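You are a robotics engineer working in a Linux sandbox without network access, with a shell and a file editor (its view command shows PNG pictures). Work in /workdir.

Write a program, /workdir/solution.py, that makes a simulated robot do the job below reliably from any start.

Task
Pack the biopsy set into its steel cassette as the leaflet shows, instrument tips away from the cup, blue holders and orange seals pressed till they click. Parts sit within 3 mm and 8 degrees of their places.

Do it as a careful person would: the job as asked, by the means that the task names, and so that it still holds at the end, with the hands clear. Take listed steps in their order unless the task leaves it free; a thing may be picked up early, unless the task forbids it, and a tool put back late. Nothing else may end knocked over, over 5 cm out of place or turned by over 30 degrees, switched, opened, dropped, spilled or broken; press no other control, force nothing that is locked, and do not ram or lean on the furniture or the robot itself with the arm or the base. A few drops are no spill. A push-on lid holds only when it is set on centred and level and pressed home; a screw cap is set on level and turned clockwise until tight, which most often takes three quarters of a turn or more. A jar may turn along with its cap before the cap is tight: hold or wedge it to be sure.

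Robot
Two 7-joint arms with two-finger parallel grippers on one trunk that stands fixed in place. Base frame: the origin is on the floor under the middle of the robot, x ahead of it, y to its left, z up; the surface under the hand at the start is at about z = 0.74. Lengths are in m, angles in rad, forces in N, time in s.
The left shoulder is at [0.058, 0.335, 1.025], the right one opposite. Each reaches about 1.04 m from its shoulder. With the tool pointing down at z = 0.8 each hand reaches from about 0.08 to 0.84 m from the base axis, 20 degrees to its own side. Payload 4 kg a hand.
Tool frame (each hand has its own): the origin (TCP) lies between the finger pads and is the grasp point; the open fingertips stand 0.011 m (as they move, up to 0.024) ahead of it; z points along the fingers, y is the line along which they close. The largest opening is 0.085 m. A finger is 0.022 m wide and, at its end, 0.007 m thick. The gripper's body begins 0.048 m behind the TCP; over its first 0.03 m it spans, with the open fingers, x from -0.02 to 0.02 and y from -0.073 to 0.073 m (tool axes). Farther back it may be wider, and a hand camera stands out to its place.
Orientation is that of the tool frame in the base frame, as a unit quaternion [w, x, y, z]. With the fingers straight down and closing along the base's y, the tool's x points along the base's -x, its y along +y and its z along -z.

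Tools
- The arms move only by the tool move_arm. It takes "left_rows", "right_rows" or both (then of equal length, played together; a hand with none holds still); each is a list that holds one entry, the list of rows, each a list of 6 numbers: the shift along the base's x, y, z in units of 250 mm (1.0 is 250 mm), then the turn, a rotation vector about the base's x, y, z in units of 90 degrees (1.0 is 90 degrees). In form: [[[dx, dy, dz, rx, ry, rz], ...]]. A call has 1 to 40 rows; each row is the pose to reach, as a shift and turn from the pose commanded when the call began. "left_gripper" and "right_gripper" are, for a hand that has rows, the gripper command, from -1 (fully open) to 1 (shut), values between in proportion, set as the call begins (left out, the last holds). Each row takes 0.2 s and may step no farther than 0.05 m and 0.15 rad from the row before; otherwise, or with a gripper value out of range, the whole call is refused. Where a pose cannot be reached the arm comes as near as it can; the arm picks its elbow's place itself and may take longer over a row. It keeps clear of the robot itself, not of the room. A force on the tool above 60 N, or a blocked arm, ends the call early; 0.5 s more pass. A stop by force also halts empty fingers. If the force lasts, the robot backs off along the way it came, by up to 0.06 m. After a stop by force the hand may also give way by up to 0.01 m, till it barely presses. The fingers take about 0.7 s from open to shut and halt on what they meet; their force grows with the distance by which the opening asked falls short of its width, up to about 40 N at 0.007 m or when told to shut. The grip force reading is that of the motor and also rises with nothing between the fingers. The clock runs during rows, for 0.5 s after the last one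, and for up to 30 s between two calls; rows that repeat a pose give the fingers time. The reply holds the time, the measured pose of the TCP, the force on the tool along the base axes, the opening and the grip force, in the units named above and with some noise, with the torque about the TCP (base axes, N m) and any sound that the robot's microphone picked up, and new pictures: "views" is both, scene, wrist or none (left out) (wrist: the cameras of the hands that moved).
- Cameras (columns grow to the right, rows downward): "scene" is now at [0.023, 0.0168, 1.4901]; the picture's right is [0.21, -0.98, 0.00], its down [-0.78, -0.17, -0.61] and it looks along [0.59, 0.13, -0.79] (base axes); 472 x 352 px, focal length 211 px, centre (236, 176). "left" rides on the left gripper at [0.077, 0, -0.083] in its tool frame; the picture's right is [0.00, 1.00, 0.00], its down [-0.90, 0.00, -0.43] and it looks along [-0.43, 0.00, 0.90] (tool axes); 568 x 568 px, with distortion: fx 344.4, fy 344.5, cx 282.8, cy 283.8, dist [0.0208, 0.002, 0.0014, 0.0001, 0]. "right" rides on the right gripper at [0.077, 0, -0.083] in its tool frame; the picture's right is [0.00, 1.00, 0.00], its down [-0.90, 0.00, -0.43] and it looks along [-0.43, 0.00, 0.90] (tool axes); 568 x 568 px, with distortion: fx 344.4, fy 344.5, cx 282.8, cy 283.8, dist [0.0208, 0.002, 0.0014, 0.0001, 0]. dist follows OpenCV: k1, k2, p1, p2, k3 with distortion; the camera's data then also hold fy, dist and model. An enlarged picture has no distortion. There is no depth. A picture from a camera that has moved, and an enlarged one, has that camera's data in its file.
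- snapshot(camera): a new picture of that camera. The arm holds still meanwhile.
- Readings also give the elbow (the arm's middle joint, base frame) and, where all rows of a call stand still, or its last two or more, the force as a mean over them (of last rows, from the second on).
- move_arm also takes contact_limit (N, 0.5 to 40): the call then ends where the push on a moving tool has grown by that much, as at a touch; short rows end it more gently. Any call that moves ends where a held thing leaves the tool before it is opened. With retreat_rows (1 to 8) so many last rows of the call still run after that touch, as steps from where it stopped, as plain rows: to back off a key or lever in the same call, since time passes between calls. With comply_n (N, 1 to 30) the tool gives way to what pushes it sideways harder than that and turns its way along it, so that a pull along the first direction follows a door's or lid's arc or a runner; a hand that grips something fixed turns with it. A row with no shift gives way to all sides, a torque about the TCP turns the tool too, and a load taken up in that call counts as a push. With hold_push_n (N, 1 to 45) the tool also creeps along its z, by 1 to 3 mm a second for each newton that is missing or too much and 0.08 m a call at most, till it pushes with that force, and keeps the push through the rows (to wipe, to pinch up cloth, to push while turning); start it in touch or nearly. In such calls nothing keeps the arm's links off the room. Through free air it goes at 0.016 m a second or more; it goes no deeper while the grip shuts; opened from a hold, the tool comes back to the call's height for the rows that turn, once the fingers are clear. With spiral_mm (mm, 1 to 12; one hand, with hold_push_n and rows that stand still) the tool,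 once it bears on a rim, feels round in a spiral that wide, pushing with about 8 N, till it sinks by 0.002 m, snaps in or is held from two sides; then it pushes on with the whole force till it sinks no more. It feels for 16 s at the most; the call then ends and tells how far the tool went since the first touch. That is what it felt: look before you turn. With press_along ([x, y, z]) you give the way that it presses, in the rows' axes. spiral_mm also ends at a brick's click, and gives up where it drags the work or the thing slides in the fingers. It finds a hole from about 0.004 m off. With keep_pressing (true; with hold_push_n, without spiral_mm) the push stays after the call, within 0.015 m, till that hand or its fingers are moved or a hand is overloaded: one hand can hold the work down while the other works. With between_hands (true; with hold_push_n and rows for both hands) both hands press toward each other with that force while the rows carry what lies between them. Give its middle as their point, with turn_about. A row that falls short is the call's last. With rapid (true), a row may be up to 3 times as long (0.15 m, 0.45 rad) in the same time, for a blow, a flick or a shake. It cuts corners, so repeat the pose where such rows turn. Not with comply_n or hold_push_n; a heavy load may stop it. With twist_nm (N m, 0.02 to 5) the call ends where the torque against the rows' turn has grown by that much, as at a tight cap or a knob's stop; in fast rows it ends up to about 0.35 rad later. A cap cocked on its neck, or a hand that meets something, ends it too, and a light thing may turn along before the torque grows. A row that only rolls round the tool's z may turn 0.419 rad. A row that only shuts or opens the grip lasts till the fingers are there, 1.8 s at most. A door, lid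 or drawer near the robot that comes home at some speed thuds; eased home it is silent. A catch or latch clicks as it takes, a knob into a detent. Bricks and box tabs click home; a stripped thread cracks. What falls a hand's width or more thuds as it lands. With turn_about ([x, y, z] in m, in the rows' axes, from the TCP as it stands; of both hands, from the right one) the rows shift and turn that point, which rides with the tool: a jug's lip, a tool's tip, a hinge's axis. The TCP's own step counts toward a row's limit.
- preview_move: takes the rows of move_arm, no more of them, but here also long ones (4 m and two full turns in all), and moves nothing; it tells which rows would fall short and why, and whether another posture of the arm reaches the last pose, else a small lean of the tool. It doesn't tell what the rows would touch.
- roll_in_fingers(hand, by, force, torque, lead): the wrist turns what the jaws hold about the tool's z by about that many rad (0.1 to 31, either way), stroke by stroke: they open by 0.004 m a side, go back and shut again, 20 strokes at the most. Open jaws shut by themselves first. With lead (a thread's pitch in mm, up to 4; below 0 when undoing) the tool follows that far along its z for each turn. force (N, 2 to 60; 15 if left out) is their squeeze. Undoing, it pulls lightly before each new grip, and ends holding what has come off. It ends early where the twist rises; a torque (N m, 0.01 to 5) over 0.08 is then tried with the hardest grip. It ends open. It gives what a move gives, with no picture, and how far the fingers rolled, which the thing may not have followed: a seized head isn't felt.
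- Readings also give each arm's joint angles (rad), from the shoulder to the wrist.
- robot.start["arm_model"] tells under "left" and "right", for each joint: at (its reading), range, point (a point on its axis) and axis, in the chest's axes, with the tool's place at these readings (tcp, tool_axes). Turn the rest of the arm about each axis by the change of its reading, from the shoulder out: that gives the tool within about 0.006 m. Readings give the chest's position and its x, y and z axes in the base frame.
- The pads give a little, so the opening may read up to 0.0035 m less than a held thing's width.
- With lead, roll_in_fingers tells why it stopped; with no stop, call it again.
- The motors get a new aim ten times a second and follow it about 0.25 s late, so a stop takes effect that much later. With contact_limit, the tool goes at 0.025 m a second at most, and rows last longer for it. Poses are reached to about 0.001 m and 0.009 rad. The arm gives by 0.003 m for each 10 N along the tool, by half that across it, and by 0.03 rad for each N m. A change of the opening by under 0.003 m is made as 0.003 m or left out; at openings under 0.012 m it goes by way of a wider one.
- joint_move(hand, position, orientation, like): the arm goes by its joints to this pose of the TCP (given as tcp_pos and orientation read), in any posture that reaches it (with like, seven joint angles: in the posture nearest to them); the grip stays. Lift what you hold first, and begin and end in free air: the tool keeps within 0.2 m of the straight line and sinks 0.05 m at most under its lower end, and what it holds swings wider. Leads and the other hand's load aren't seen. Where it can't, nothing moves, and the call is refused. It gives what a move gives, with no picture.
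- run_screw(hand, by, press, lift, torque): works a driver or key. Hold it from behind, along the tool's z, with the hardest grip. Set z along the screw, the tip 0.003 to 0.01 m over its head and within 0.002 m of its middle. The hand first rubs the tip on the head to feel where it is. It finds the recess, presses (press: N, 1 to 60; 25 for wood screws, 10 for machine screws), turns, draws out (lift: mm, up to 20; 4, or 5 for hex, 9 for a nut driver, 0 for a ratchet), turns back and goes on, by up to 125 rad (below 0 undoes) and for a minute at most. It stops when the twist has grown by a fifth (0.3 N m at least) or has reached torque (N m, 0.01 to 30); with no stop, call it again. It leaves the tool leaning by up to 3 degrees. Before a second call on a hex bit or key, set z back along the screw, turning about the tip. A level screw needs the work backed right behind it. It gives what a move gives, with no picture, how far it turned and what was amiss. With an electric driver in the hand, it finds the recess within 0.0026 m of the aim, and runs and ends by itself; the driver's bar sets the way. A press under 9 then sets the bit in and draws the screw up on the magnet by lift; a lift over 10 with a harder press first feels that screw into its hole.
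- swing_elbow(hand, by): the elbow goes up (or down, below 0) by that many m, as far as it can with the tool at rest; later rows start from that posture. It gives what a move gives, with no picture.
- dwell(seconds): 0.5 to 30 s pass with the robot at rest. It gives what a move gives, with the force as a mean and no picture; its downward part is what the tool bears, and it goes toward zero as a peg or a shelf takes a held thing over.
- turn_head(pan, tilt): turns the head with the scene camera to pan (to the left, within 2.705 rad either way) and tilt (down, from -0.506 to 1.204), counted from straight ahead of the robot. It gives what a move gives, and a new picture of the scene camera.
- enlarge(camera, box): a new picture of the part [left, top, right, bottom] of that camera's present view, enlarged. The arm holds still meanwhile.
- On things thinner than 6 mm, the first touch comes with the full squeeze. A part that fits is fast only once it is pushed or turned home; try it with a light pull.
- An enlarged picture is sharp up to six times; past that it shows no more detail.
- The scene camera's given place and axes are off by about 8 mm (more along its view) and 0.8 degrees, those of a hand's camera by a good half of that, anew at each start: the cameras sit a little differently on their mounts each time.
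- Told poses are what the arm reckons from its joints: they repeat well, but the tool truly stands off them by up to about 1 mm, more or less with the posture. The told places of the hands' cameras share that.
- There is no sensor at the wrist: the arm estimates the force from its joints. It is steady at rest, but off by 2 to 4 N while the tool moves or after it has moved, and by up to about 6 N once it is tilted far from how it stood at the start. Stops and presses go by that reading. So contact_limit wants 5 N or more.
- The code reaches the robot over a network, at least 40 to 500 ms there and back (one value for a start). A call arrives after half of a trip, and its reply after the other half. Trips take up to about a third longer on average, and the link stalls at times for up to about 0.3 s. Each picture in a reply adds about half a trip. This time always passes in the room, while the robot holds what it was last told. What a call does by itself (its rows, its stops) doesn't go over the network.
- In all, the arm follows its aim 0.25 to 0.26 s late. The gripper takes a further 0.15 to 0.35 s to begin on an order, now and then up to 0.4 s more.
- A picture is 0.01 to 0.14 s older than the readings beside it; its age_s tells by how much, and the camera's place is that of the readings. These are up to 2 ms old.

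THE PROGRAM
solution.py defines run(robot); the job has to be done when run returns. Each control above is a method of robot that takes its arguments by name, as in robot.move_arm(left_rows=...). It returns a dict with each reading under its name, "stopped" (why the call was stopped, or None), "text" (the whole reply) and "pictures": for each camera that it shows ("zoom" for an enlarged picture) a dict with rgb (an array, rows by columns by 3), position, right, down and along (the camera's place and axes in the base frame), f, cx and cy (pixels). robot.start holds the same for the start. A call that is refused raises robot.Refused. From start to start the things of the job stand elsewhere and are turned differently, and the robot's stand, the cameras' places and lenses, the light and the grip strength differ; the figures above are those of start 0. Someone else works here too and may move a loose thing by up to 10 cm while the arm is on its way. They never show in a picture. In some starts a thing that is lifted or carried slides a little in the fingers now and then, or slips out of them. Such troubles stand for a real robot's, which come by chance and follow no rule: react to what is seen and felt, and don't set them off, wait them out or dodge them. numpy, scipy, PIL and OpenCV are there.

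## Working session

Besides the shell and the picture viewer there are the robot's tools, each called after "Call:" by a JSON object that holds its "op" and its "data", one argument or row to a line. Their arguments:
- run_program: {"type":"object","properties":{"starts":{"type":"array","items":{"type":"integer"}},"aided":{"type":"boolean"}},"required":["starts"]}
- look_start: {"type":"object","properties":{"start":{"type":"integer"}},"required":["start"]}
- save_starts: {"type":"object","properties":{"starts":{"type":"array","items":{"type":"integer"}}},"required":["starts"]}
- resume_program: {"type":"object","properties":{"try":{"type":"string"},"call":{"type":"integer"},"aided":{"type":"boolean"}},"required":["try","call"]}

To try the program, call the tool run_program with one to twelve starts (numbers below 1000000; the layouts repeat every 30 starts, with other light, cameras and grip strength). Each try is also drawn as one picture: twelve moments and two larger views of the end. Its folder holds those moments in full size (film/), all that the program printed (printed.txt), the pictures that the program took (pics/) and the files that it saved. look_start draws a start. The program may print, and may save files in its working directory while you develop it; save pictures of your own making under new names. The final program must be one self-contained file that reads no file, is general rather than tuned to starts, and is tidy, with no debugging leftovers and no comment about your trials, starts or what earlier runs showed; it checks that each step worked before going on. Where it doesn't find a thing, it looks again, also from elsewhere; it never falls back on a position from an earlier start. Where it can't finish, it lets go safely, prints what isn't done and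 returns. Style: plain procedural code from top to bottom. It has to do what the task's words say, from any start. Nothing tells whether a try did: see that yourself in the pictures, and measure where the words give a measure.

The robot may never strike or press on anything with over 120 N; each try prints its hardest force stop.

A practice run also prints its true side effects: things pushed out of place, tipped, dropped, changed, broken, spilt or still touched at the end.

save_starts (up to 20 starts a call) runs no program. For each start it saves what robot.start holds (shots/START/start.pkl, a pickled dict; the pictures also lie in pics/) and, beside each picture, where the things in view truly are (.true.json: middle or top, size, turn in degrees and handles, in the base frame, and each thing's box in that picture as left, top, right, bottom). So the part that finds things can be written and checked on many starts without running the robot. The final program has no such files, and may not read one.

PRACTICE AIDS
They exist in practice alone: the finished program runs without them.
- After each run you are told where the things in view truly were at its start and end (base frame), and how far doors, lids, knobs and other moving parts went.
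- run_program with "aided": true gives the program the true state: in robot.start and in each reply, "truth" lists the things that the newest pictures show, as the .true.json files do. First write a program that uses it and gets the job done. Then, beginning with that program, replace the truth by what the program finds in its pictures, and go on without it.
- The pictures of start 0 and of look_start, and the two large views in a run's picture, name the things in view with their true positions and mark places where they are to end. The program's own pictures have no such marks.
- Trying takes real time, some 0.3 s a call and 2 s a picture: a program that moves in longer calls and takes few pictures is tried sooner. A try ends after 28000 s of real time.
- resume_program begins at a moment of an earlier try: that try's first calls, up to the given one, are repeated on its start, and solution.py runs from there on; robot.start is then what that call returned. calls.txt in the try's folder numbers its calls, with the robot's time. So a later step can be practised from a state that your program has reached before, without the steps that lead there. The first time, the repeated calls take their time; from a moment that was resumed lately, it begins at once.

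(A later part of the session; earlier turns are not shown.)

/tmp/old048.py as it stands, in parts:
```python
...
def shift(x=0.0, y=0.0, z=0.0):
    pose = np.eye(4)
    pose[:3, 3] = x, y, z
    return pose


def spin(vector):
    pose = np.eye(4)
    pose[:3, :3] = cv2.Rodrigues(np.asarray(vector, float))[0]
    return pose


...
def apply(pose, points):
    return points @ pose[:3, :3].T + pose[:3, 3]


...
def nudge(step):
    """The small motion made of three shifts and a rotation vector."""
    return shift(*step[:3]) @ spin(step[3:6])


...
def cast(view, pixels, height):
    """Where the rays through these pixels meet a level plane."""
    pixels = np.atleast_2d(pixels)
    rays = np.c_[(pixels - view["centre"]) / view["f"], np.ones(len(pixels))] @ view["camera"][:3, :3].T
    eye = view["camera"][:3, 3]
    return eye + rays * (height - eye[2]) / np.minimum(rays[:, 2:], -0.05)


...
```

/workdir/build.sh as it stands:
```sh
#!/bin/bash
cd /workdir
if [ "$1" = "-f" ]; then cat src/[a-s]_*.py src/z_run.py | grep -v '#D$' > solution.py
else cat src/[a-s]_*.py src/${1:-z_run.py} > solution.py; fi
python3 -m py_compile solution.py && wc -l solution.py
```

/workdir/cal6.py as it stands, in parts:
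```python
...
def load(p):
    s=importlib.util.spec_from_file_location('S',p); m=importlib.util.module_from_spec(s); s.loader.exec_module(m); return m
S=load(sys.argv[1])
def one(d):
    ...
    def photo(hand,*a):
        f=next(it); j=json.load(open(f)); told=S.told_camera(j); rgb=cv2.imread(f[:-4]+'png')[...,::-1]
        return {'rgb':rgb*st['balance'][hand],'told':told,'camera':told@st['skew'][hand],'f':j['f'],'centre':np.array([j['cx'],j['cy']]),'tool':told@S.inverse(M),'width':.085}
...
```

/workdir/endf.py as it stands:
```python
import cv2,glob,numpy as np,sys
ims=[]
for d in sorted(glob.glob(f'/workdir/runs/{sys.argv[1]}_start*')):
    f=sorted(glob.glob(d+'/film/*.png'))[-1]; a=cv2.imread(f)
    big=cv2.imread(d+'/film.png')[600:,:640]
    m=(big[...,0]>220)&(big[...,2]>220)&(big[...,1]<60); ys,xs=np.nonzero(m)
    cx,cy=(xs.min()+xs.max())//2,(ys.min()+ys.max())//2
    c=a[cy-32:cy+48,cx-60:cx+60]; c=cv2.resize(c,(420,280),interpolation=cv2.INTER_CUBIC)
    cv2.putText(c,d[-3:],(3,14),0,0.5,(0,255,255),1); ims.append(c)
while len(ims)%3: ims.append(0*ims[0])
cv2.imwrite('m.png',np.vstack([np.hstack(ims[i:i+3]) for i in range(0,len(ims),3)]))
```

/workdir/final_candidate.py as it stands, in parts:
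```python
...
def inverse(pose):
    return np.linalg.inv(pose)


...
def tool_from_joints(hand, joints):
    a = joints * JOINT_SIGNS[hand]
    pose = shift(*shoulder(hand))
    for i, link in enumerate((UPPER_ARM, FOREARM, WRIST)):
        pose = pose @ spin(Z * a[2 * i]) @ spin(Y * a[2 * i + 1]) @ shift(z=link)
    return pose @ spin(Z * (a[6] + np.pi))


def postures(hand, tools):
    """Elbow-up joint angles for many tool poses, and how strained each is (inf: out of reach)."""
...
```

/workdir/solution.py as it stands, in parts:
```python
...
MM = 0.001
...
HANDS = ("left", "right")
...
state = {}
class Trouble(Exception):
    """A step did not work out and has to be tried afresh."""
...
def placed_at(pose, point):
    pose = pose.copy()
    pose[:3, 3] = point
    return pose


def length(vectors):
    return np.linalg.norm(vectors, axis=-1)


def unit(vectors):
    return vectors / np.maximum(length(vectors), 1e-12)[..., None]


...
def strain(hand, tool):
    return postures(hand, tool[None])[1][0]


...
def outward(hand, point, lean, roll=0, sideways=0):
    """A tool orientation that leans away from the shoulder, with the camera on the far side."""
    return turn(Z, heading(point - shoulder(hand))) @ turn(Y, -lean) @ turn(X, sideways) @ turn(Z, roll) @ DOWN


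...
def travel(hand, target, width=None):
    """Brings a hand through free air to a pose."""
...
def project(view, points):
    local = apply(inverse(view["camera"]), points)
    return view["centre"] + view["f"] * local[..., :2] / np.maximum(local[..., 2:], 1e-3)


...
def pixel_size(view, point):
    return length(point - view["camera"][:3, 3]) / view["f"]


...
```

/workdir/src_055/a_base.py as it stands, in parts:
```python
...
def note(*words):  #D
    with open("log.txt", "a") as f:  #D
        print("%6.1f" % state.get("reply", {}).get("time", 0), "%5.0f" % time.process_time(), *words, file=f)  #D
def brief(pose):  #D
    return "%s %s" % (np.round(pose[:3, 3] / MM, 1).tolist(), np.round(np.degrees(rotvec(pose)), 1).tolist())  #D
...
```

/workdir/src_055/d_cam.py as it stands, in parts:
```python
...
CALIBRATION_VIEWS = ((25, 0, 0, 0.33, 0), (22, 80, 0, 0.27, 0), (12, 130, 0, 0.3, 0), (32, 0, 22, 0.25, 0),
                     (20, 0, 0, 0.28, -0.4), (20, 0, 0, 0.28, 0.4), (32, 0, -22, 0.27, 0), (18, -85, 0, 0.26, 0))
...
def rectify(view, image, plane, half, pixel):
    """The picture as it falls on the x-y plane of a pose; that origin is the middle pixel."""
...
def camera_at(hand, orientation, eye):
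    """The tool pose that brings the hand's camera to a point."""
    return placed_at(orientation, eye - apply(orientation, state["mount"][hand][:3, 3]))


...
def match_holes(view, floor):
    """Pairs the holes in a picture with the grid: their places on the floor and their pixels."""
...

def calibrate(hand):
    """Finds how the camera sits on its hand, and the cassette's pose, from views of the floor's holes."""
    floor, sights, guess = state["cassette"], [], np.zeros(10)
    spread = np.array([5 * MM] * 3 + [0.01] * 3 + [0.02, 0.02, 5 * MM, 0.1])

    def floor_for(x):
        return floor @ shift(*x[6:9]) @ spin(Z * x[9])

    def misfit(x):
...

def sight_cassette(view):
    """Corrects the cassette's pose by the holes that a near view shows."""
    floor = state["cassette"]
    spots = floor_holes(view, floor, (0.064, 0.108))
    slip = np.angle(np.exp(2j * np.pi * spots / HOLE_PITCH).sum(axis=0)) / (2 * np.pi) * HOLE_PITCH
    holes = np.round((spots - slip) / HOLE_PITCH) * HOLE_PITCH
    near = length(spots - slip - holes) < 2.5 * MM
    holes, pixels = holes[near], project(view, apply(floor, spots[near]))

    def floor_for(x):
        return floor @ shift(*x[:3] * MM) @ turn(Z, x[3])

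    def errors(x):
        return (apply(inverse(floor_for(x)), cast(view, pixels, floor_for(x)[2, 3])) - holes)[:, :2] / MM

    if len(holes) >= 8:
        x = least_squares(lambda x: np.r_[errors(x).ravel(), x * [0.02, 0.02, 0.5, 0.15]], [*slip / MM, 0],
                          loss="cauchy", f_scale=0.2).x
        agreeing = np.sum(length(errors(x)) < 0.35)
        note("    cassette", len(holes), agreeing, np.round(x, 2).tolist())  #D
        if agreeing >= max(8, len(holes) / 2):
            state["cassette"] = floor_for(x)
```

```bash
cd /workdir && cat > cal8.py <<'EOF'
import sys; sys.argv=[sys.argv[0],'/tmp/old048.py']+sys.argv[1:]
from cal6 import *
import pickle
rec=[]
mh=S.match_holes
def spy(view,floor):
    m=mh(view,floor); rec.append(({k:v for k,v in view.items() if k!='rgb'},floor,m)); return m
S.match_holes=spy
def get(d):
    rec.clear(); one(d); return d,list(rec)
if __name__=='__main__':
    ds=sorted(sum([glob.glob('runs/'+p) for p in sys.argv[2:]],[]))
    with Pool(4) as p: pickle.dump(dict(p.map(get,ds)),open('cal8.pkl','wb'))
EOF
python3 cal8.py '056_*' '055_*' '048_*'; cat > cal9.py <<'EOF'
import pickle,numpy as np,solution as S
from scipy.optimize import least_squares as ls
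np.set_printoptions(suppress=True,linewidth=200)
A=pickle.load(open('cal8.pkl','rb'))
rec=A['runs/056_start524']; D=rec[8:]; floor=rec[8][1]
def errs(x,D):
    F=floor@S.shift(*x[6:9])@S.spin(S.Z*x[9])
    return [S.cast({**v,'f':v['f']*(1+x[10]),'camera':v['told']@S.nudge(x)},m[1],F[2,3])-S.apply(F,m[0]) for v,_,m in D]
for w in (1e5,0):
    r=ls(lambda x:np.r_[np.concatenate([e[:,:2].ravel()/np.sqrt(len(e))*1e3 for e in errs(x,D)]),w*x[10]],np.zeros(11),x_scale=.003)
    print(np.round(r.x*1e3,1),np.round([np.sqrt((e**2).sum(1).mean())*1e3 for e in errs(r.x,D)],2))
    print(np.round([e.mean(0)[:2]*1e3 for e in errs(r.x,D)],1).tolist())
# per-view skew with the floor fixed
for R in (rec[:8],D):
  for d in R:
    r=ls(lambda x:errs(np.r_[x,0,0,0,0,0],[d])[0][:,:2].ravel()*1e3,np.zeros(6),x_scale=.003)
    print(np.round(r.x[:3]*1e3,1),np.round(np.degrees(r.x[3:]),2),np.round(np.sqrt((r.fun**2).mean()*2),3), 'base',np.round(d[0]['told'][:3,:3]@r.x[:3]*1e3,1),np.round(d[0]['told'][:3,:3]@np.degrees(r.x[3:]),2))
  print()
EOF
python3 cal9.py; cat runs/056_start524/pics/000_right.json; echo; cat runs/056_start524/pics/000_left.json
```

```text
[ 5.1  4.7 -3.4  4.1 -5.   7.7  0.4  1.3  2.1  1.6 -0. ] [0.25 0.49 0.84 1.56 0.17 0.11 2.09 1.06]
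[[0.2, -0.1], [0.3, 0.3], [0.5, -0.6], [-1.3, -0.5], [-0.1, -0.1], [0.0, -0.0], [1.2, 1.6], [-0.8, -0.6]]
[  5.1   4.4  -0.7   3.2  -5.1   7.7   0.4   1.3   2.2   1.5 -10.7] [0.31 0.48 0.83 1.57 0.21 0.11 2.08 1.05]
[[0.2, -0.0], [0.3, 0.3], [0.4, -0.6], [-1.3, -0.5], [-0.0, -0.1], [0.0, -0.0], [1.2, 1.6], [-0.8, -0.6]]
[ 2.3  2.2 -4.2] [ 0.37 -0.25 -0.39] 0.064 base [-3.  -1.1  4.2] [ 0.05 -0.45  0.38]
[ 2.   1.7 -4.2] [ 0.29 -0.21 -0.39] 0.08 base [ 0.1 -0.2  4.9] [0.34 0.17 0.37]
[ 1.9  1.9 -4.1] [ 0.3  -0.18 -0.37] 0.1 base [0.9 0.9 4.7] [0.17 0.4  0.26]
[ 2.   1.6 -4. ] [ 0.36 -0.17 -0.42] 0.059 base [-2.9 -2.4  2.9] [-0.02 -0.49  0.3 ]
[ 2.1  2.1 -4.2] [ 0.39 -0.22 -0.38] 0.076 base [-2.5 -1.1  4.4] [ 0.06 -0.46  0.35]
[ 2.4  1.9 -4.2] [ 0.36 -0.27 -0.37] 0.075 base [-2.5 -1.5  4.4] [ 0.1  -0.46  0.35]
[ 2.3  2.  -3.7] [ 0.29 -0.25 -0.35] 0.101 base [-2.6  0.7  3.9] [ 0.05 -0.24  0.45]
[ 2.1  2.1 -4.2] [ 0.34 -0.18 -0.37] 0.064 base [-3.1  1.5  3.8] [-0.49 -0.14  0.15]

[ 5.   6.7 -1. ] [ 0.38 -0.17  0.52] 0.065 base [-2.6 -7.9  1.1] [ 0.35 -0.21 -0.52]
[ 2.4  7.4 -1.4] [ 0.68 -0.15  0.52] 0.052 base [ 3.3 -5.6  4.6] [ 0.78  0.29 -0.25]
[ 1.   6.  -2.2] [0.77 0.23 0.55] 0.051 base [ 3.7 -0.8  5.2] [ 0.69  0.66 -0.21]
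[ 5.5  7.6 -3.5] [ 0.77 -0.    0.68] 0.061 base [-1.1 -9.9  0.5] [ 0.45 -0.28 -0.87]
[ 5.7  7.1 -1.3] [ 0.54 -0.23  0.55] 0.076 base [-2.5 -8.6  2. ] [ 0.45 -0.34 -0.57]
[ 5.7  6.  -0.8] [ 0.38 -0.24  0.52] 0.068 base [-1.6 -8.1  1.4] [ 0.37 -0.21 -0.54]
[5.1 6.2 0.9] [ 0.01 -0.05  0.54] 0.047 base [-3.5 -7.3 -0.1] [ 0.18 -0.11 -0.5 ]
[ 4.7  3.1 -2.4] [ 0.21 -0.06  0.64] 0.04 base [-5.5 -2.1  1.8] [-0.14  0.15 -0.64]

{"position": [0.3459, -0.1777, 1.1478], "right": [-0.0057, 1.0, -0.0052], "down": [0.9007, 0.0073, 0.4343], "along": [0.4343, -0.0022, -0.9007], "f": 344.4, "cx": 282.8, "cy": 283.8, "fy": 344.5, "dist": [0.0208, 0.002, 0.0014, 0.0001, 0], "model": "radial", "age_s": 0.024}
{"position": [0.3524, 0.1645, 1.1763], "right": [0.001, 1.0, -0.0003], "down": [0.9026, -0.0008, 0.4305], "along": [0.4305, -0.0007, -0.9026], "f": 344.4, "cx": 282.8, "cy": 283.8, "fy": 344.5, "dist": [0.0208, 0.002, 0.0014, 0.0001, 0], "model": "radial", "age_s": 0.056}
```

```bash
cd /workdir && cat > cal10.py <<'EOF'
import pickle,numpy as np,solution as S
from scipy.optimize import least_squares as ls
np.set_printoptions(suppress=True,linewidth=200)
A=pickle.load(open('cal8.pkl','rb'))
rows=[]
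for d,rec in A.items():
  if len(rec)!=16 or any(r[2] is None for r in rec): print(d,len(rec)); continue
  floor=rec[8][1]
  for hand,D in zip(S.HANDS,(rec[:8],rec[8:])):
    Q=[S.postures(hand,v['tool'][None])[0][0] for v,_,_ in D]
    def errs(x):
        F=floor@S.shift(*x[6:9])@S.spin(S.Z*x[9])
        return [S.cast({**v,'camera':S.tool_from_joints(hand,q+x[10:])@S.inverse(S.tool_from_joints(hand,q))@v['told']@S.nudge(x)},m[1],F[2,3])-S.apply(F,m[0]) for (v,_,m),q in zip(D,Q)]
    o=[]
    for w in (1e5,10):
        r=ls(lambda x:np.r_[np.concatenate([e[:,:2].ravel()/np.sqrt(len(e))*1e3 for e in errs(x)]),w*x[10:]],np.zeros(17),x_scale=.003)
        o+=[np.round(np.sqrt(np.mean([(e**2).sum(1).mean() for e in errs(r.x)]))*1e3,2), np.round((floor[2,3]+r.x[8])*1e3,1)]
    rows.append((o[0],d[-3:],hand[0],o[1:],np.round(np.degrees(r.x[10:]),2)))
rows.sort(key=lambda r:-r[0])
for r in rows[:12]: print(*r)
print([r[0] for r in rows[12:]])
EOF
python3 cal10.py | sed 's/np.float64//g'; grep -h -B1 ' cassette .* steel' runs/0[2-5]*/log.txt | grep calib | awk '{print $NF}' | sort -rn | head -20 | tr '\n' ' '; grep -h -B1 ' cassette .* steel' runs/0[2-5]*/log.txt | grep -c calib
```

```text
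1.06 524 r [(753.6), (0.27), (755.4)] [ 0.   -0.35 -0.14  0.3  -0.33 -0.06 -0.01]
0.55 t28 r [(751.9), (0.32), (751.9)] [-0.   -0.07 -0.27  0.17  0.22 -0.04  0.01]
0.47 500 l [(752.8), (0.2), (750.6)] [-0.    0.32 -0.22 -0.3   0.21  0.04  0.  ]
0.32 t26 r [(752.8), (0.15), (751.7)] [ 0.    0.1  -0.16 -0.15 -0.04 -0.    0.  ]
0.28 t22 l [(752.7), (0.22), (753.0)] [-0.    0.08 -0.13 -0.2   0.04  0.06 -0.  ]
0.28 t26 l [(752.2), (0.15), (752.9)] [ 0.   -0.09  0.25  0.11 -0.01 -0.   -0.01]
0.27 516 r [(752.2), (0.21), (750.6)] [-0.    0.08 -0.13 -0.02  0.06 -0.06  0.02]
0.27 518 l [(752.5), (0.15), (753.5)] [-0.    0.04  0.12 -0.22  0.02  0.08 -0.  ]
0.27 523 r [(752.6), (0.16), (752.6)] [-0.   -0.01  0.25 -0.09 -0.07  0.   -0.01]
0.26 t29 l [(752.3), (0.16), (752.4)] [-0.    0.12 -0.01 -0.09  0.07  0.08 -0.  ]
0.25 t20 r [(752.3), (0.18), (751.7)] [ 0.   -0.02 -0.09 -0.06 -0.02 -0.05  0.  ]
0.25 502 r [(752.0), (0.14), (751.5)] [-0.    0.04 -0.21  0.11  0.04 -0.02 -0.  ]
[(0.24), (0.24), (0.22), (0.22), (0.21), (0.21), (0.21), (0.21), (0.21), (0.21), (0.21), (0.21), (0.2), (0.2), (0.2), (0.2), (0.2), (0.19), (0.19), (0.19), (0.18), (0.18), (0.18), (0.17), (0.17), (0.17), (0.17), (0.17), (0.16), (0.16), (0.16), (0.16), (0.16), (0.16), (0.16), (0.15), (0.15), (0.15), (0.15), (0.15), (0.15), (0.13), (0.13), (0.13), (0.12), (0.12), (0.11), (0.11), (0.11), (0.1)]
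3.801 0.635 0.553 0.47 0.393 0.386 0.382 0.382 0.366 0.355 0.354 0.35 0.345 0.337 0.337 0.336 0.332 0.327 0.325 0.323 332
```

```bash
cd /workdir && grep -l 'rms 3.801' runs/*/log.txt; f=$(grep -l 'rms 3.801' runs/*/log.txt | head -1); grep 'calib\|floor\|steel' $f | cut -c1-170; echo; grep -H calib runs/0[1-5]*/log.txt | awk '$NF>0.5 {split($1,a,"/"); print a[2], $NF}' | awk '{k[$1]=k[$1]" "$2} END {for (i in k) print i, k[i]}' | sort | tail; sed -n 156,198p src/d_cam.py | cut -c1-130 | tail -22
```

```text
runs/053_start29/log.txt
 507.3     1 floor 135 [10.0, 17.3] [711.5, -41.1, 752.0] [0.0, 0.0, 0.2]
 510.3     1 calib 129 [-0.1, 0.2, -3.0, -0.1, -0.2, -0.0, 1.9, -4.8, -3.1, 0.0] rms 0.04
 515.0     1 calib 131 [1.9, -3.1, -5.6, 2.7, -0.6, -0.4, 4.7, -8.6, -0.4, 0.2] rms 0.099
 519.1     1 calib 116 [2.3, -4.3, -3.5, 2.2, -1.9, 0.7, 5.5, -9.1, -2.6, -1.0] rms 0.096
 525.4     1 calib 143 [3.2, -3.8, -5.5, 1.8, -4.9, 0.9, 5.0, -8.6, -0.6, -1.8] rms 0.126
 528.8     1 calib 127 [2.6, -3.6, -6.1, 1.6, -3.5, 2.0, 4.8, -8.5, -0.2, -2.6] rms 0.166
 533.0     1 calib 130 [2.4, -3.5, -6.0, 1.8, -3.1, 2.6, 4.7, -8.5, -0.0, -3.1] rms 0.23
 536.8     1 calib 137 [1.9, -3.1, -6.5, 2.1, -1.7, 2.8, 4.5, -8.4, 0.6, -3.1] rms 0.258
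 541.7     2 calib 132 [1.8, -2.8, -6.4, 2.9, -1.2, 2.8, 4.3, -8.5, 0.5, -3.1] rms 0.275
 541.7     2 cassette [715.9, -49.6, 752.5] [0.0, 0.0, 0.1] steel [179.36711 184.9741  195.5017 ] skew [1.8, -2.8, -6.4] [0.2, -0.1, 0.2]
 569.2     2 calib 130 [-0.1, 0.1, -3.3, -2.4, 1.7, -0.1, 2.5, -1.0, -3.2, -5.6] rms 0.061
 573.9     2 calib 125 [-1.0, 0.1, -3.2, -2.7, 1.7, -3.3, 2.0, -0.1, -3.4, -2.7] rms 0.058
 577.9     2 calib 131 [-1.6, 2.4, -7.3, -1.5, 3.4, -5.3, 0.3, -0.8, 0.8, -0.6] rms 0.054
 584.3     2 calib 120 [-10.1, -11.8, 10.1, -27.4, 34.0, -31.0, 5.5, 0.2, -16.9, 29.4] rms 0.79
 587.3     2 calib 129 [-10.1, -13.5, 5.4, -35.8, 24.8, 30.0, 4.4, -0.1, -15.1, -31.9] rms 3.771
 591.0     2 calib 127 [-10.1, -15.9, 4.5, -43.9, 25.2, 19.7, 3.9, -0.1, -14.5, -20.8] rms 3.585
 594.5     2 calib 128 [-10.3, -13.3, 0.3, -41.4, 24.3, 20.2, 2.7, -1.2, -11.1, -22.1] rms 3.361
 599.4     3 calib 116 [-10.7, -12.3, 0.6, -39.8, 24.7, 20.4, 2.5, -1.7, -11.6, -21.2] rms 3.801
 599.4     3 cassette [718.4, -51.3, 740.9] [0.0, 0.0, -1.2] steel [171.85294 175.72363 180.9168 ] skew [-10.7, -12.3, 0.6] [-2.3, 1.4, 1.2]

022_start12  0.635
045_start217  0.553
053_start29  0.79 3.771 3.585 3.361 3.801
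        else:
            continue
        travel(hand, tool)
        view = photo(hand, floor[:3, 3], 0.125)
        match = match_holes(view, floor_for(guess))
        if match is None:
            continue
        sights.append((view, *match))
        fit = least_squares(misfit, guess, loss="soft_l1", f_scale=0.02, x_scale=spread)
        if length(fit.fun[:-len(guess)]) > 0.6 * np.sqrt(len(sights)):  # This view disagrees with the others.
            sights.pop()
        else:
            guess, state["skew"][hand] = fit.x, nudge(fit.x)
            note("calib", len(match[0]), np.round(guess / MM, 1).tolist(), "rms", np.round(np.sqrt((misfit(guess)[:-10] ** 2).sum(
    if len(sights) < 4:
        raise Trouble("too few views of the cassette's floor")
    state["cassette"] = floor_for(guess)
    view = {**sights[0][0], "camera": sights[0][0]["told"] @ state["skew"][hand]}
    steel = np.median(rectify(view, view["rgb"], state["cassette"], (0.05, 0.09), MM).reshape(-1, 3), axis=0)
    state["balance"][hand] = state["balance"][hand] * steel.mean() / steel
    note("cassette", brief(state["cassette"]), "steel", steel, "skew", brief(state["skew"][hand]))  #D
```

```bash
cd /workdir && cat > cal11.py <<'EOF'
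import pickle,numpy as np
from solution import *
np.set_printoptions(suppress=True,linewidth=200)
A=pickle.load(open('cal8.pkl','rb'))
def fit(floor,sights,mode):
    spread = np.array([5 * MM] * 3 + [0.01] * 3 + [0.02, 0.02, (5 if mode=='old' else 1)*MM, 0.1])
    floor_for=lambda x: floor @ shift(*x[6:9]) @ spin(Z * x[9])
    def misfit(x,sc):
        errors = [(project({**view, "camera": view["told"] @ nudge(x)}, apply(floor_for(x), holes)) - pixels).ravel()
                  * pixel_size(view, floor[:3, 3]) / MM / np.sqrt(len(holes)) for view, holes, pixels in sights]
        return np.concatenate(errors + [sc * x / spread])
    if mode=='old': r=least_squares(misfit,np.zeros(10),loss='soft_l1',f_scale=.02,x_scale=spread,args=(.1,))
    else:
        sc=.2
        for _ in range(2):
            r=least_squares(misfit,np.zeros(10),x_scale=spread,args=(sc,)); sc=length(r.fun[:-10])/np.sqrt(len(sights))
    return nudge(r.x),floor_for(r.x),length(r.fun)
rows=[]
for d,rec in A.items():
  for hand,D in zip(HANDS,(rec[:8],rec[8:])):
    floor=D[0][1]; s=[(v,*m) for v,_,m in D]
    a=fit(floor,s,'old'); b=fit(floor,s,'new')
    M=inverse(D[0][0]['tool'])@D[0][0]['told']; tip=apply(inverse(M),np.array([0,0,.024]))
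    dt=(apply(M@b[0],tip)-apply(M@a[0],tip))*1e3
    loo=min(fit(floor,s[:i]+s[i+1:],'new')[2] for i in range(8))
    rows.append([*dt,a[1][2,3]*1e3,b[1][2,3]*1e3,b[2],b[2]-loo])
    if length(dt)>.25: print(d[-3:],hand,np.round(rows[-1],2))
rows=np.array(rows); print(np.round(np.median(rows,0),2),np.round(rows.std(0),2))
EOF
python3 cal11.py
```

```text
t26 right [  0.2   -0.     0.19 752.9  752.72   0.97   0.24]
t28 right [  0.24  -0.02  -0.39 752.12 752.4    1.88   0.56]
500 left [  0.3   -0.1   -0.21 752.41 752.57   1.51   0.43]
524 right [  0.24  -0.78   2.09 754.03 751.99   3.59   1.17]
[  0.     0.01   0.01 752.35 752.33   0.61   0.13] [0.08 0.1  0.27 0.37 0.27 0.45 0.16]
```

```bash
cd /workdir && python3 - <<'EOF'
import re
s=open('src/d_cam.py').read()
a=s.index('def calibrate(hand):'); b=s.index('def sight_cassette(view):')
new='''def fit_camera(floor, sights):
    """The misfit (mm), the camera's skew and the floor's pose that best explain views of the holes."""
    spread = np.array([5 * MM] * 3 + [0.01] * 3 + [0.02, 0.02, MM, 0.1])

    def floor_for(x):
        return floor @ shift(*x[6:9]) @ spin(Z * x[9])

    def misfit(x):
        errors = [(project({**view, "camera": view["told"] @ nudge(x)}, apply(floor_for(x), holes)) - pixels).ravel()
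                  * pixel_size(view, floor[:3, 3]) / MM / np.sqrt(len(holes)) for view, holes, pixels in sights]
        return np.concatenate(errors + [scatter * x / spread])

    scatter = 0.2
    for _ in range(2):  # The more the views disagree, the more the told poses and the table's height count.
        fit = least_squares(misfit, np.zeros(10), x_scale=spread)
        scatter = max(0.15, length(fit.fun[:-10]) / np.sqrt(len(sights)))
    return length(fit.fun), nudge(fit.x), floor_for(fit.x)


def calibrate(hand):
    """Finds how the camera sits on its hand, and the cassette's pose, from views of the floor's holes.

    A view may be paired with the grid a whole row off, so one is left out where that fits far better.
    """
    floor, sights = state["cassette"], []
    for lean, roll, sideways, distance, aside in CALIBRATION_VIEWS:
        for extra in (0, 6, 12, 18):
            orientation = outward(hand, floor[:3, 3], lean + extra, roll, sideways)
            sight = apply(orientation @ placed_at(state["mount"][hand], 0), unit(np.array([aside, -0.12, 1])))
            tool = camera_at(hand, orientation, floor[:3, 3] - distance * sight)
            if strain(hand, tool) < 2.5:
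                break
        else:
            continue
        travel(hand, tool)
        view = photo(hand, floor[:3, 3], 0.125)
        match = match_holes(view, state["cassette"])
        if match is not None:
            sights.append((view, *match))
            whole = fit_camera(floor, sights)
            fits = [fit_camera(floor, rest) for rest in itertools.combinations(sights, max(len(sights) - 1, 1))]
            best = min(fits, key=lambda fit: fit[0])
            _, state["skew"][hand], state["cassette"] = best if best[0] < whole[0] - 3 else whole
            note("calib", len(match[0]), brief(state["skew"][hand]), brief(state["cassette"]), "misfit %.2f %.2f" % (whole[0], best[0]))  #D
    if len(sights) < 4:
        raise Trouble("too few views of the cassette's floor")
    view = {**sights[0][0], "camera": sights[0][0]["told"] @ state["skew"][hand]}
    steel = np.median(rectify(view, view["rgb"], state["cassette"], (0.05, 0.09), MM).reshape(-1, 3), axis=0)
    state["balance"][hand] = state["balance"][hand] * steel.mean() / steel
    note("cassette", brief(state["cassette"]), "steel", steel, "skew", brief(state["skew"][hand]))  #D


'''
open('src/d_cam.py','w').write(s[:a]+new+s[b:])
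EOF
./build.sh -f; cat > cal12.py <<'EOF'
import sys; sys.argv=[sys.argv[0],'solution.py']
from cal6 import *
import re,time
mh=S.match_holes
def trial(a):
    d,k,sl=a; n=[0]
    def spy(view,floor):
        m=mh(view,floor); n[0]+=1
        return (m[0]+np.r_[sl,0]*.011,m[1]) if n[0]==k else m
    S.match_holes=spy; t=time.process_time()
    o=one('runs/'+d).split('\n')
    return f"{d[-3:]} view {k} slip {sl} "+' |'.join(re.sub(r'\[[^\[]*$','',l).strip() for l in o[1:] if k==0 or (k>8)==('right' in l))+' %.0fs'%(time.process_time()-t)
if __name__=='__main__':
    J=[('056_start524',0,0),('055_start500',0,0),('056_start520',0,0)]+[('056_start520',k,sl) for k,sl in zip(range(1,17),[(1,0),(0,1),(-1,0),(0,-1),(1,0),(0,1),(-1,0),(0,-1),(0,1),(-1,0),(0,-1),(1,0),(0,1),(-1,0),(0,-1),(1,0)])]
    with Pool(4) as p: print('\n'.join(p.map(trial,J,1)))
EOF
OMP_NUM_THREADS=1 python3 cal12.py
```

```text
1859 solution.py
524 view 0 slip 0 left [615.0,49.2,751.5] [2.1,1.2,-4.3] [0.18,-0.21,-0.38] |right [615.9,50.9,752.0] [4.2,2.9,-2.0] [0.01,-0.07,0.34] 3s
500 view 0 slip 0 left [714.9,-49.9,752.6] [0.6,-1.2,4.9] [0.41,-0.3,0.24] |right [715.5,-49.0,751.8] [1.7,-2.7,3.9] [0.08,0.4,0.16] 3s
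520 view 0 slip 0 left [714.9,-50.6,752.4] [-2.4,3.4,8.7] [-0.1,0.01,0.16] |right [715.4,-50.5,752.2] [1.0,4.4,8.7] [0.26,-0.47,0.51] 4s
520 view 1 slip (1, 0) left [714.9,-50.6,752.4] [-2.3,3.6,8.7] [-0.05,-0.04,0.16] 4s
520 view 2 slip (0, 1) left [715.0,-50.6,752.5] [-2.6,3.3,8.6] [-0.12,0.02,0.17] 3s
520 view 3 slip (-1, 0) left [714.9,-50.6,752.4] [-2.4,3.2,8.6] [-0.15,-0.02,0.16] 4s
520 view 4 slip (0, -1) left [714.9,-50.6,752.6] [-2.3,3.6,8.6] [-0.07,-0.02,0.16] 4s
520 view 5 slip (1, 0) left [714.9,-50.6,752.5] [-2.6,3.3,8.8] [-0.12,0.04,0.25] 4s
520 view 6 slip (0, 1) left [714.9,-50.6,752.5] [-2.5,3.3,8.6] [-0.11,0.02,0.09] 4s
520 view 7 slip (-1, 0) left [715.0,-50.6,752.3] [-2.4,3.4,8.8] [-0.09,-0.0,0.16] 4s
520 view 8 slip (0, -1) left [714.9,-50.7,752.3] [-2.3,3.5,8.7] [-0.09,-0.01,0.16] 4s
520 view 9 slip (0, 1) right [715.4,-50.5,752.2] [1.2,4.0,8.6] [0.18,-0.52,0.51] 4s
520 view 10 slip (-1, 0) right [715.4,-50.5,752.2] [1.1,4.4,8.7] [0.26,-0.5,0.51] 4s
520 view 11 slip (0, -1) right [715.5,-50.4,752.2] [1.1,4.4,8.7] [0.28,-0.5,0.51] 4s
520 view 12 slip (1, 0) right [715.4,-50.5,752.3] [1.1,4.4,8.6] [0.25,-0.48,0.51] 4s
520 view 13 slip (0, 1) right [715.4,-50.5,752.3] [0.7,4.3,8.8] [0.24,-0.41,0.55] 4s
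520 view 14 slip (-1, 0) right [715.4,-50.5,752.3] [0.8,4.3,8.4] [0.24,-0.42,0.47] 4s
520 view 15 slip (0, -1) right [715.3,-50.6,752.4] [0.8,4.5,8.4] [0.27,-0.44,0.52] 3s
520 view 16 slip (1, 0) right [715.4,-50.5,752.2] [1.1,4.5,8.8] [0.28,-0.49,0.51] 3s
```

```bash
cd /workdir
./build.sh
```

```text
1909 solution.py
```

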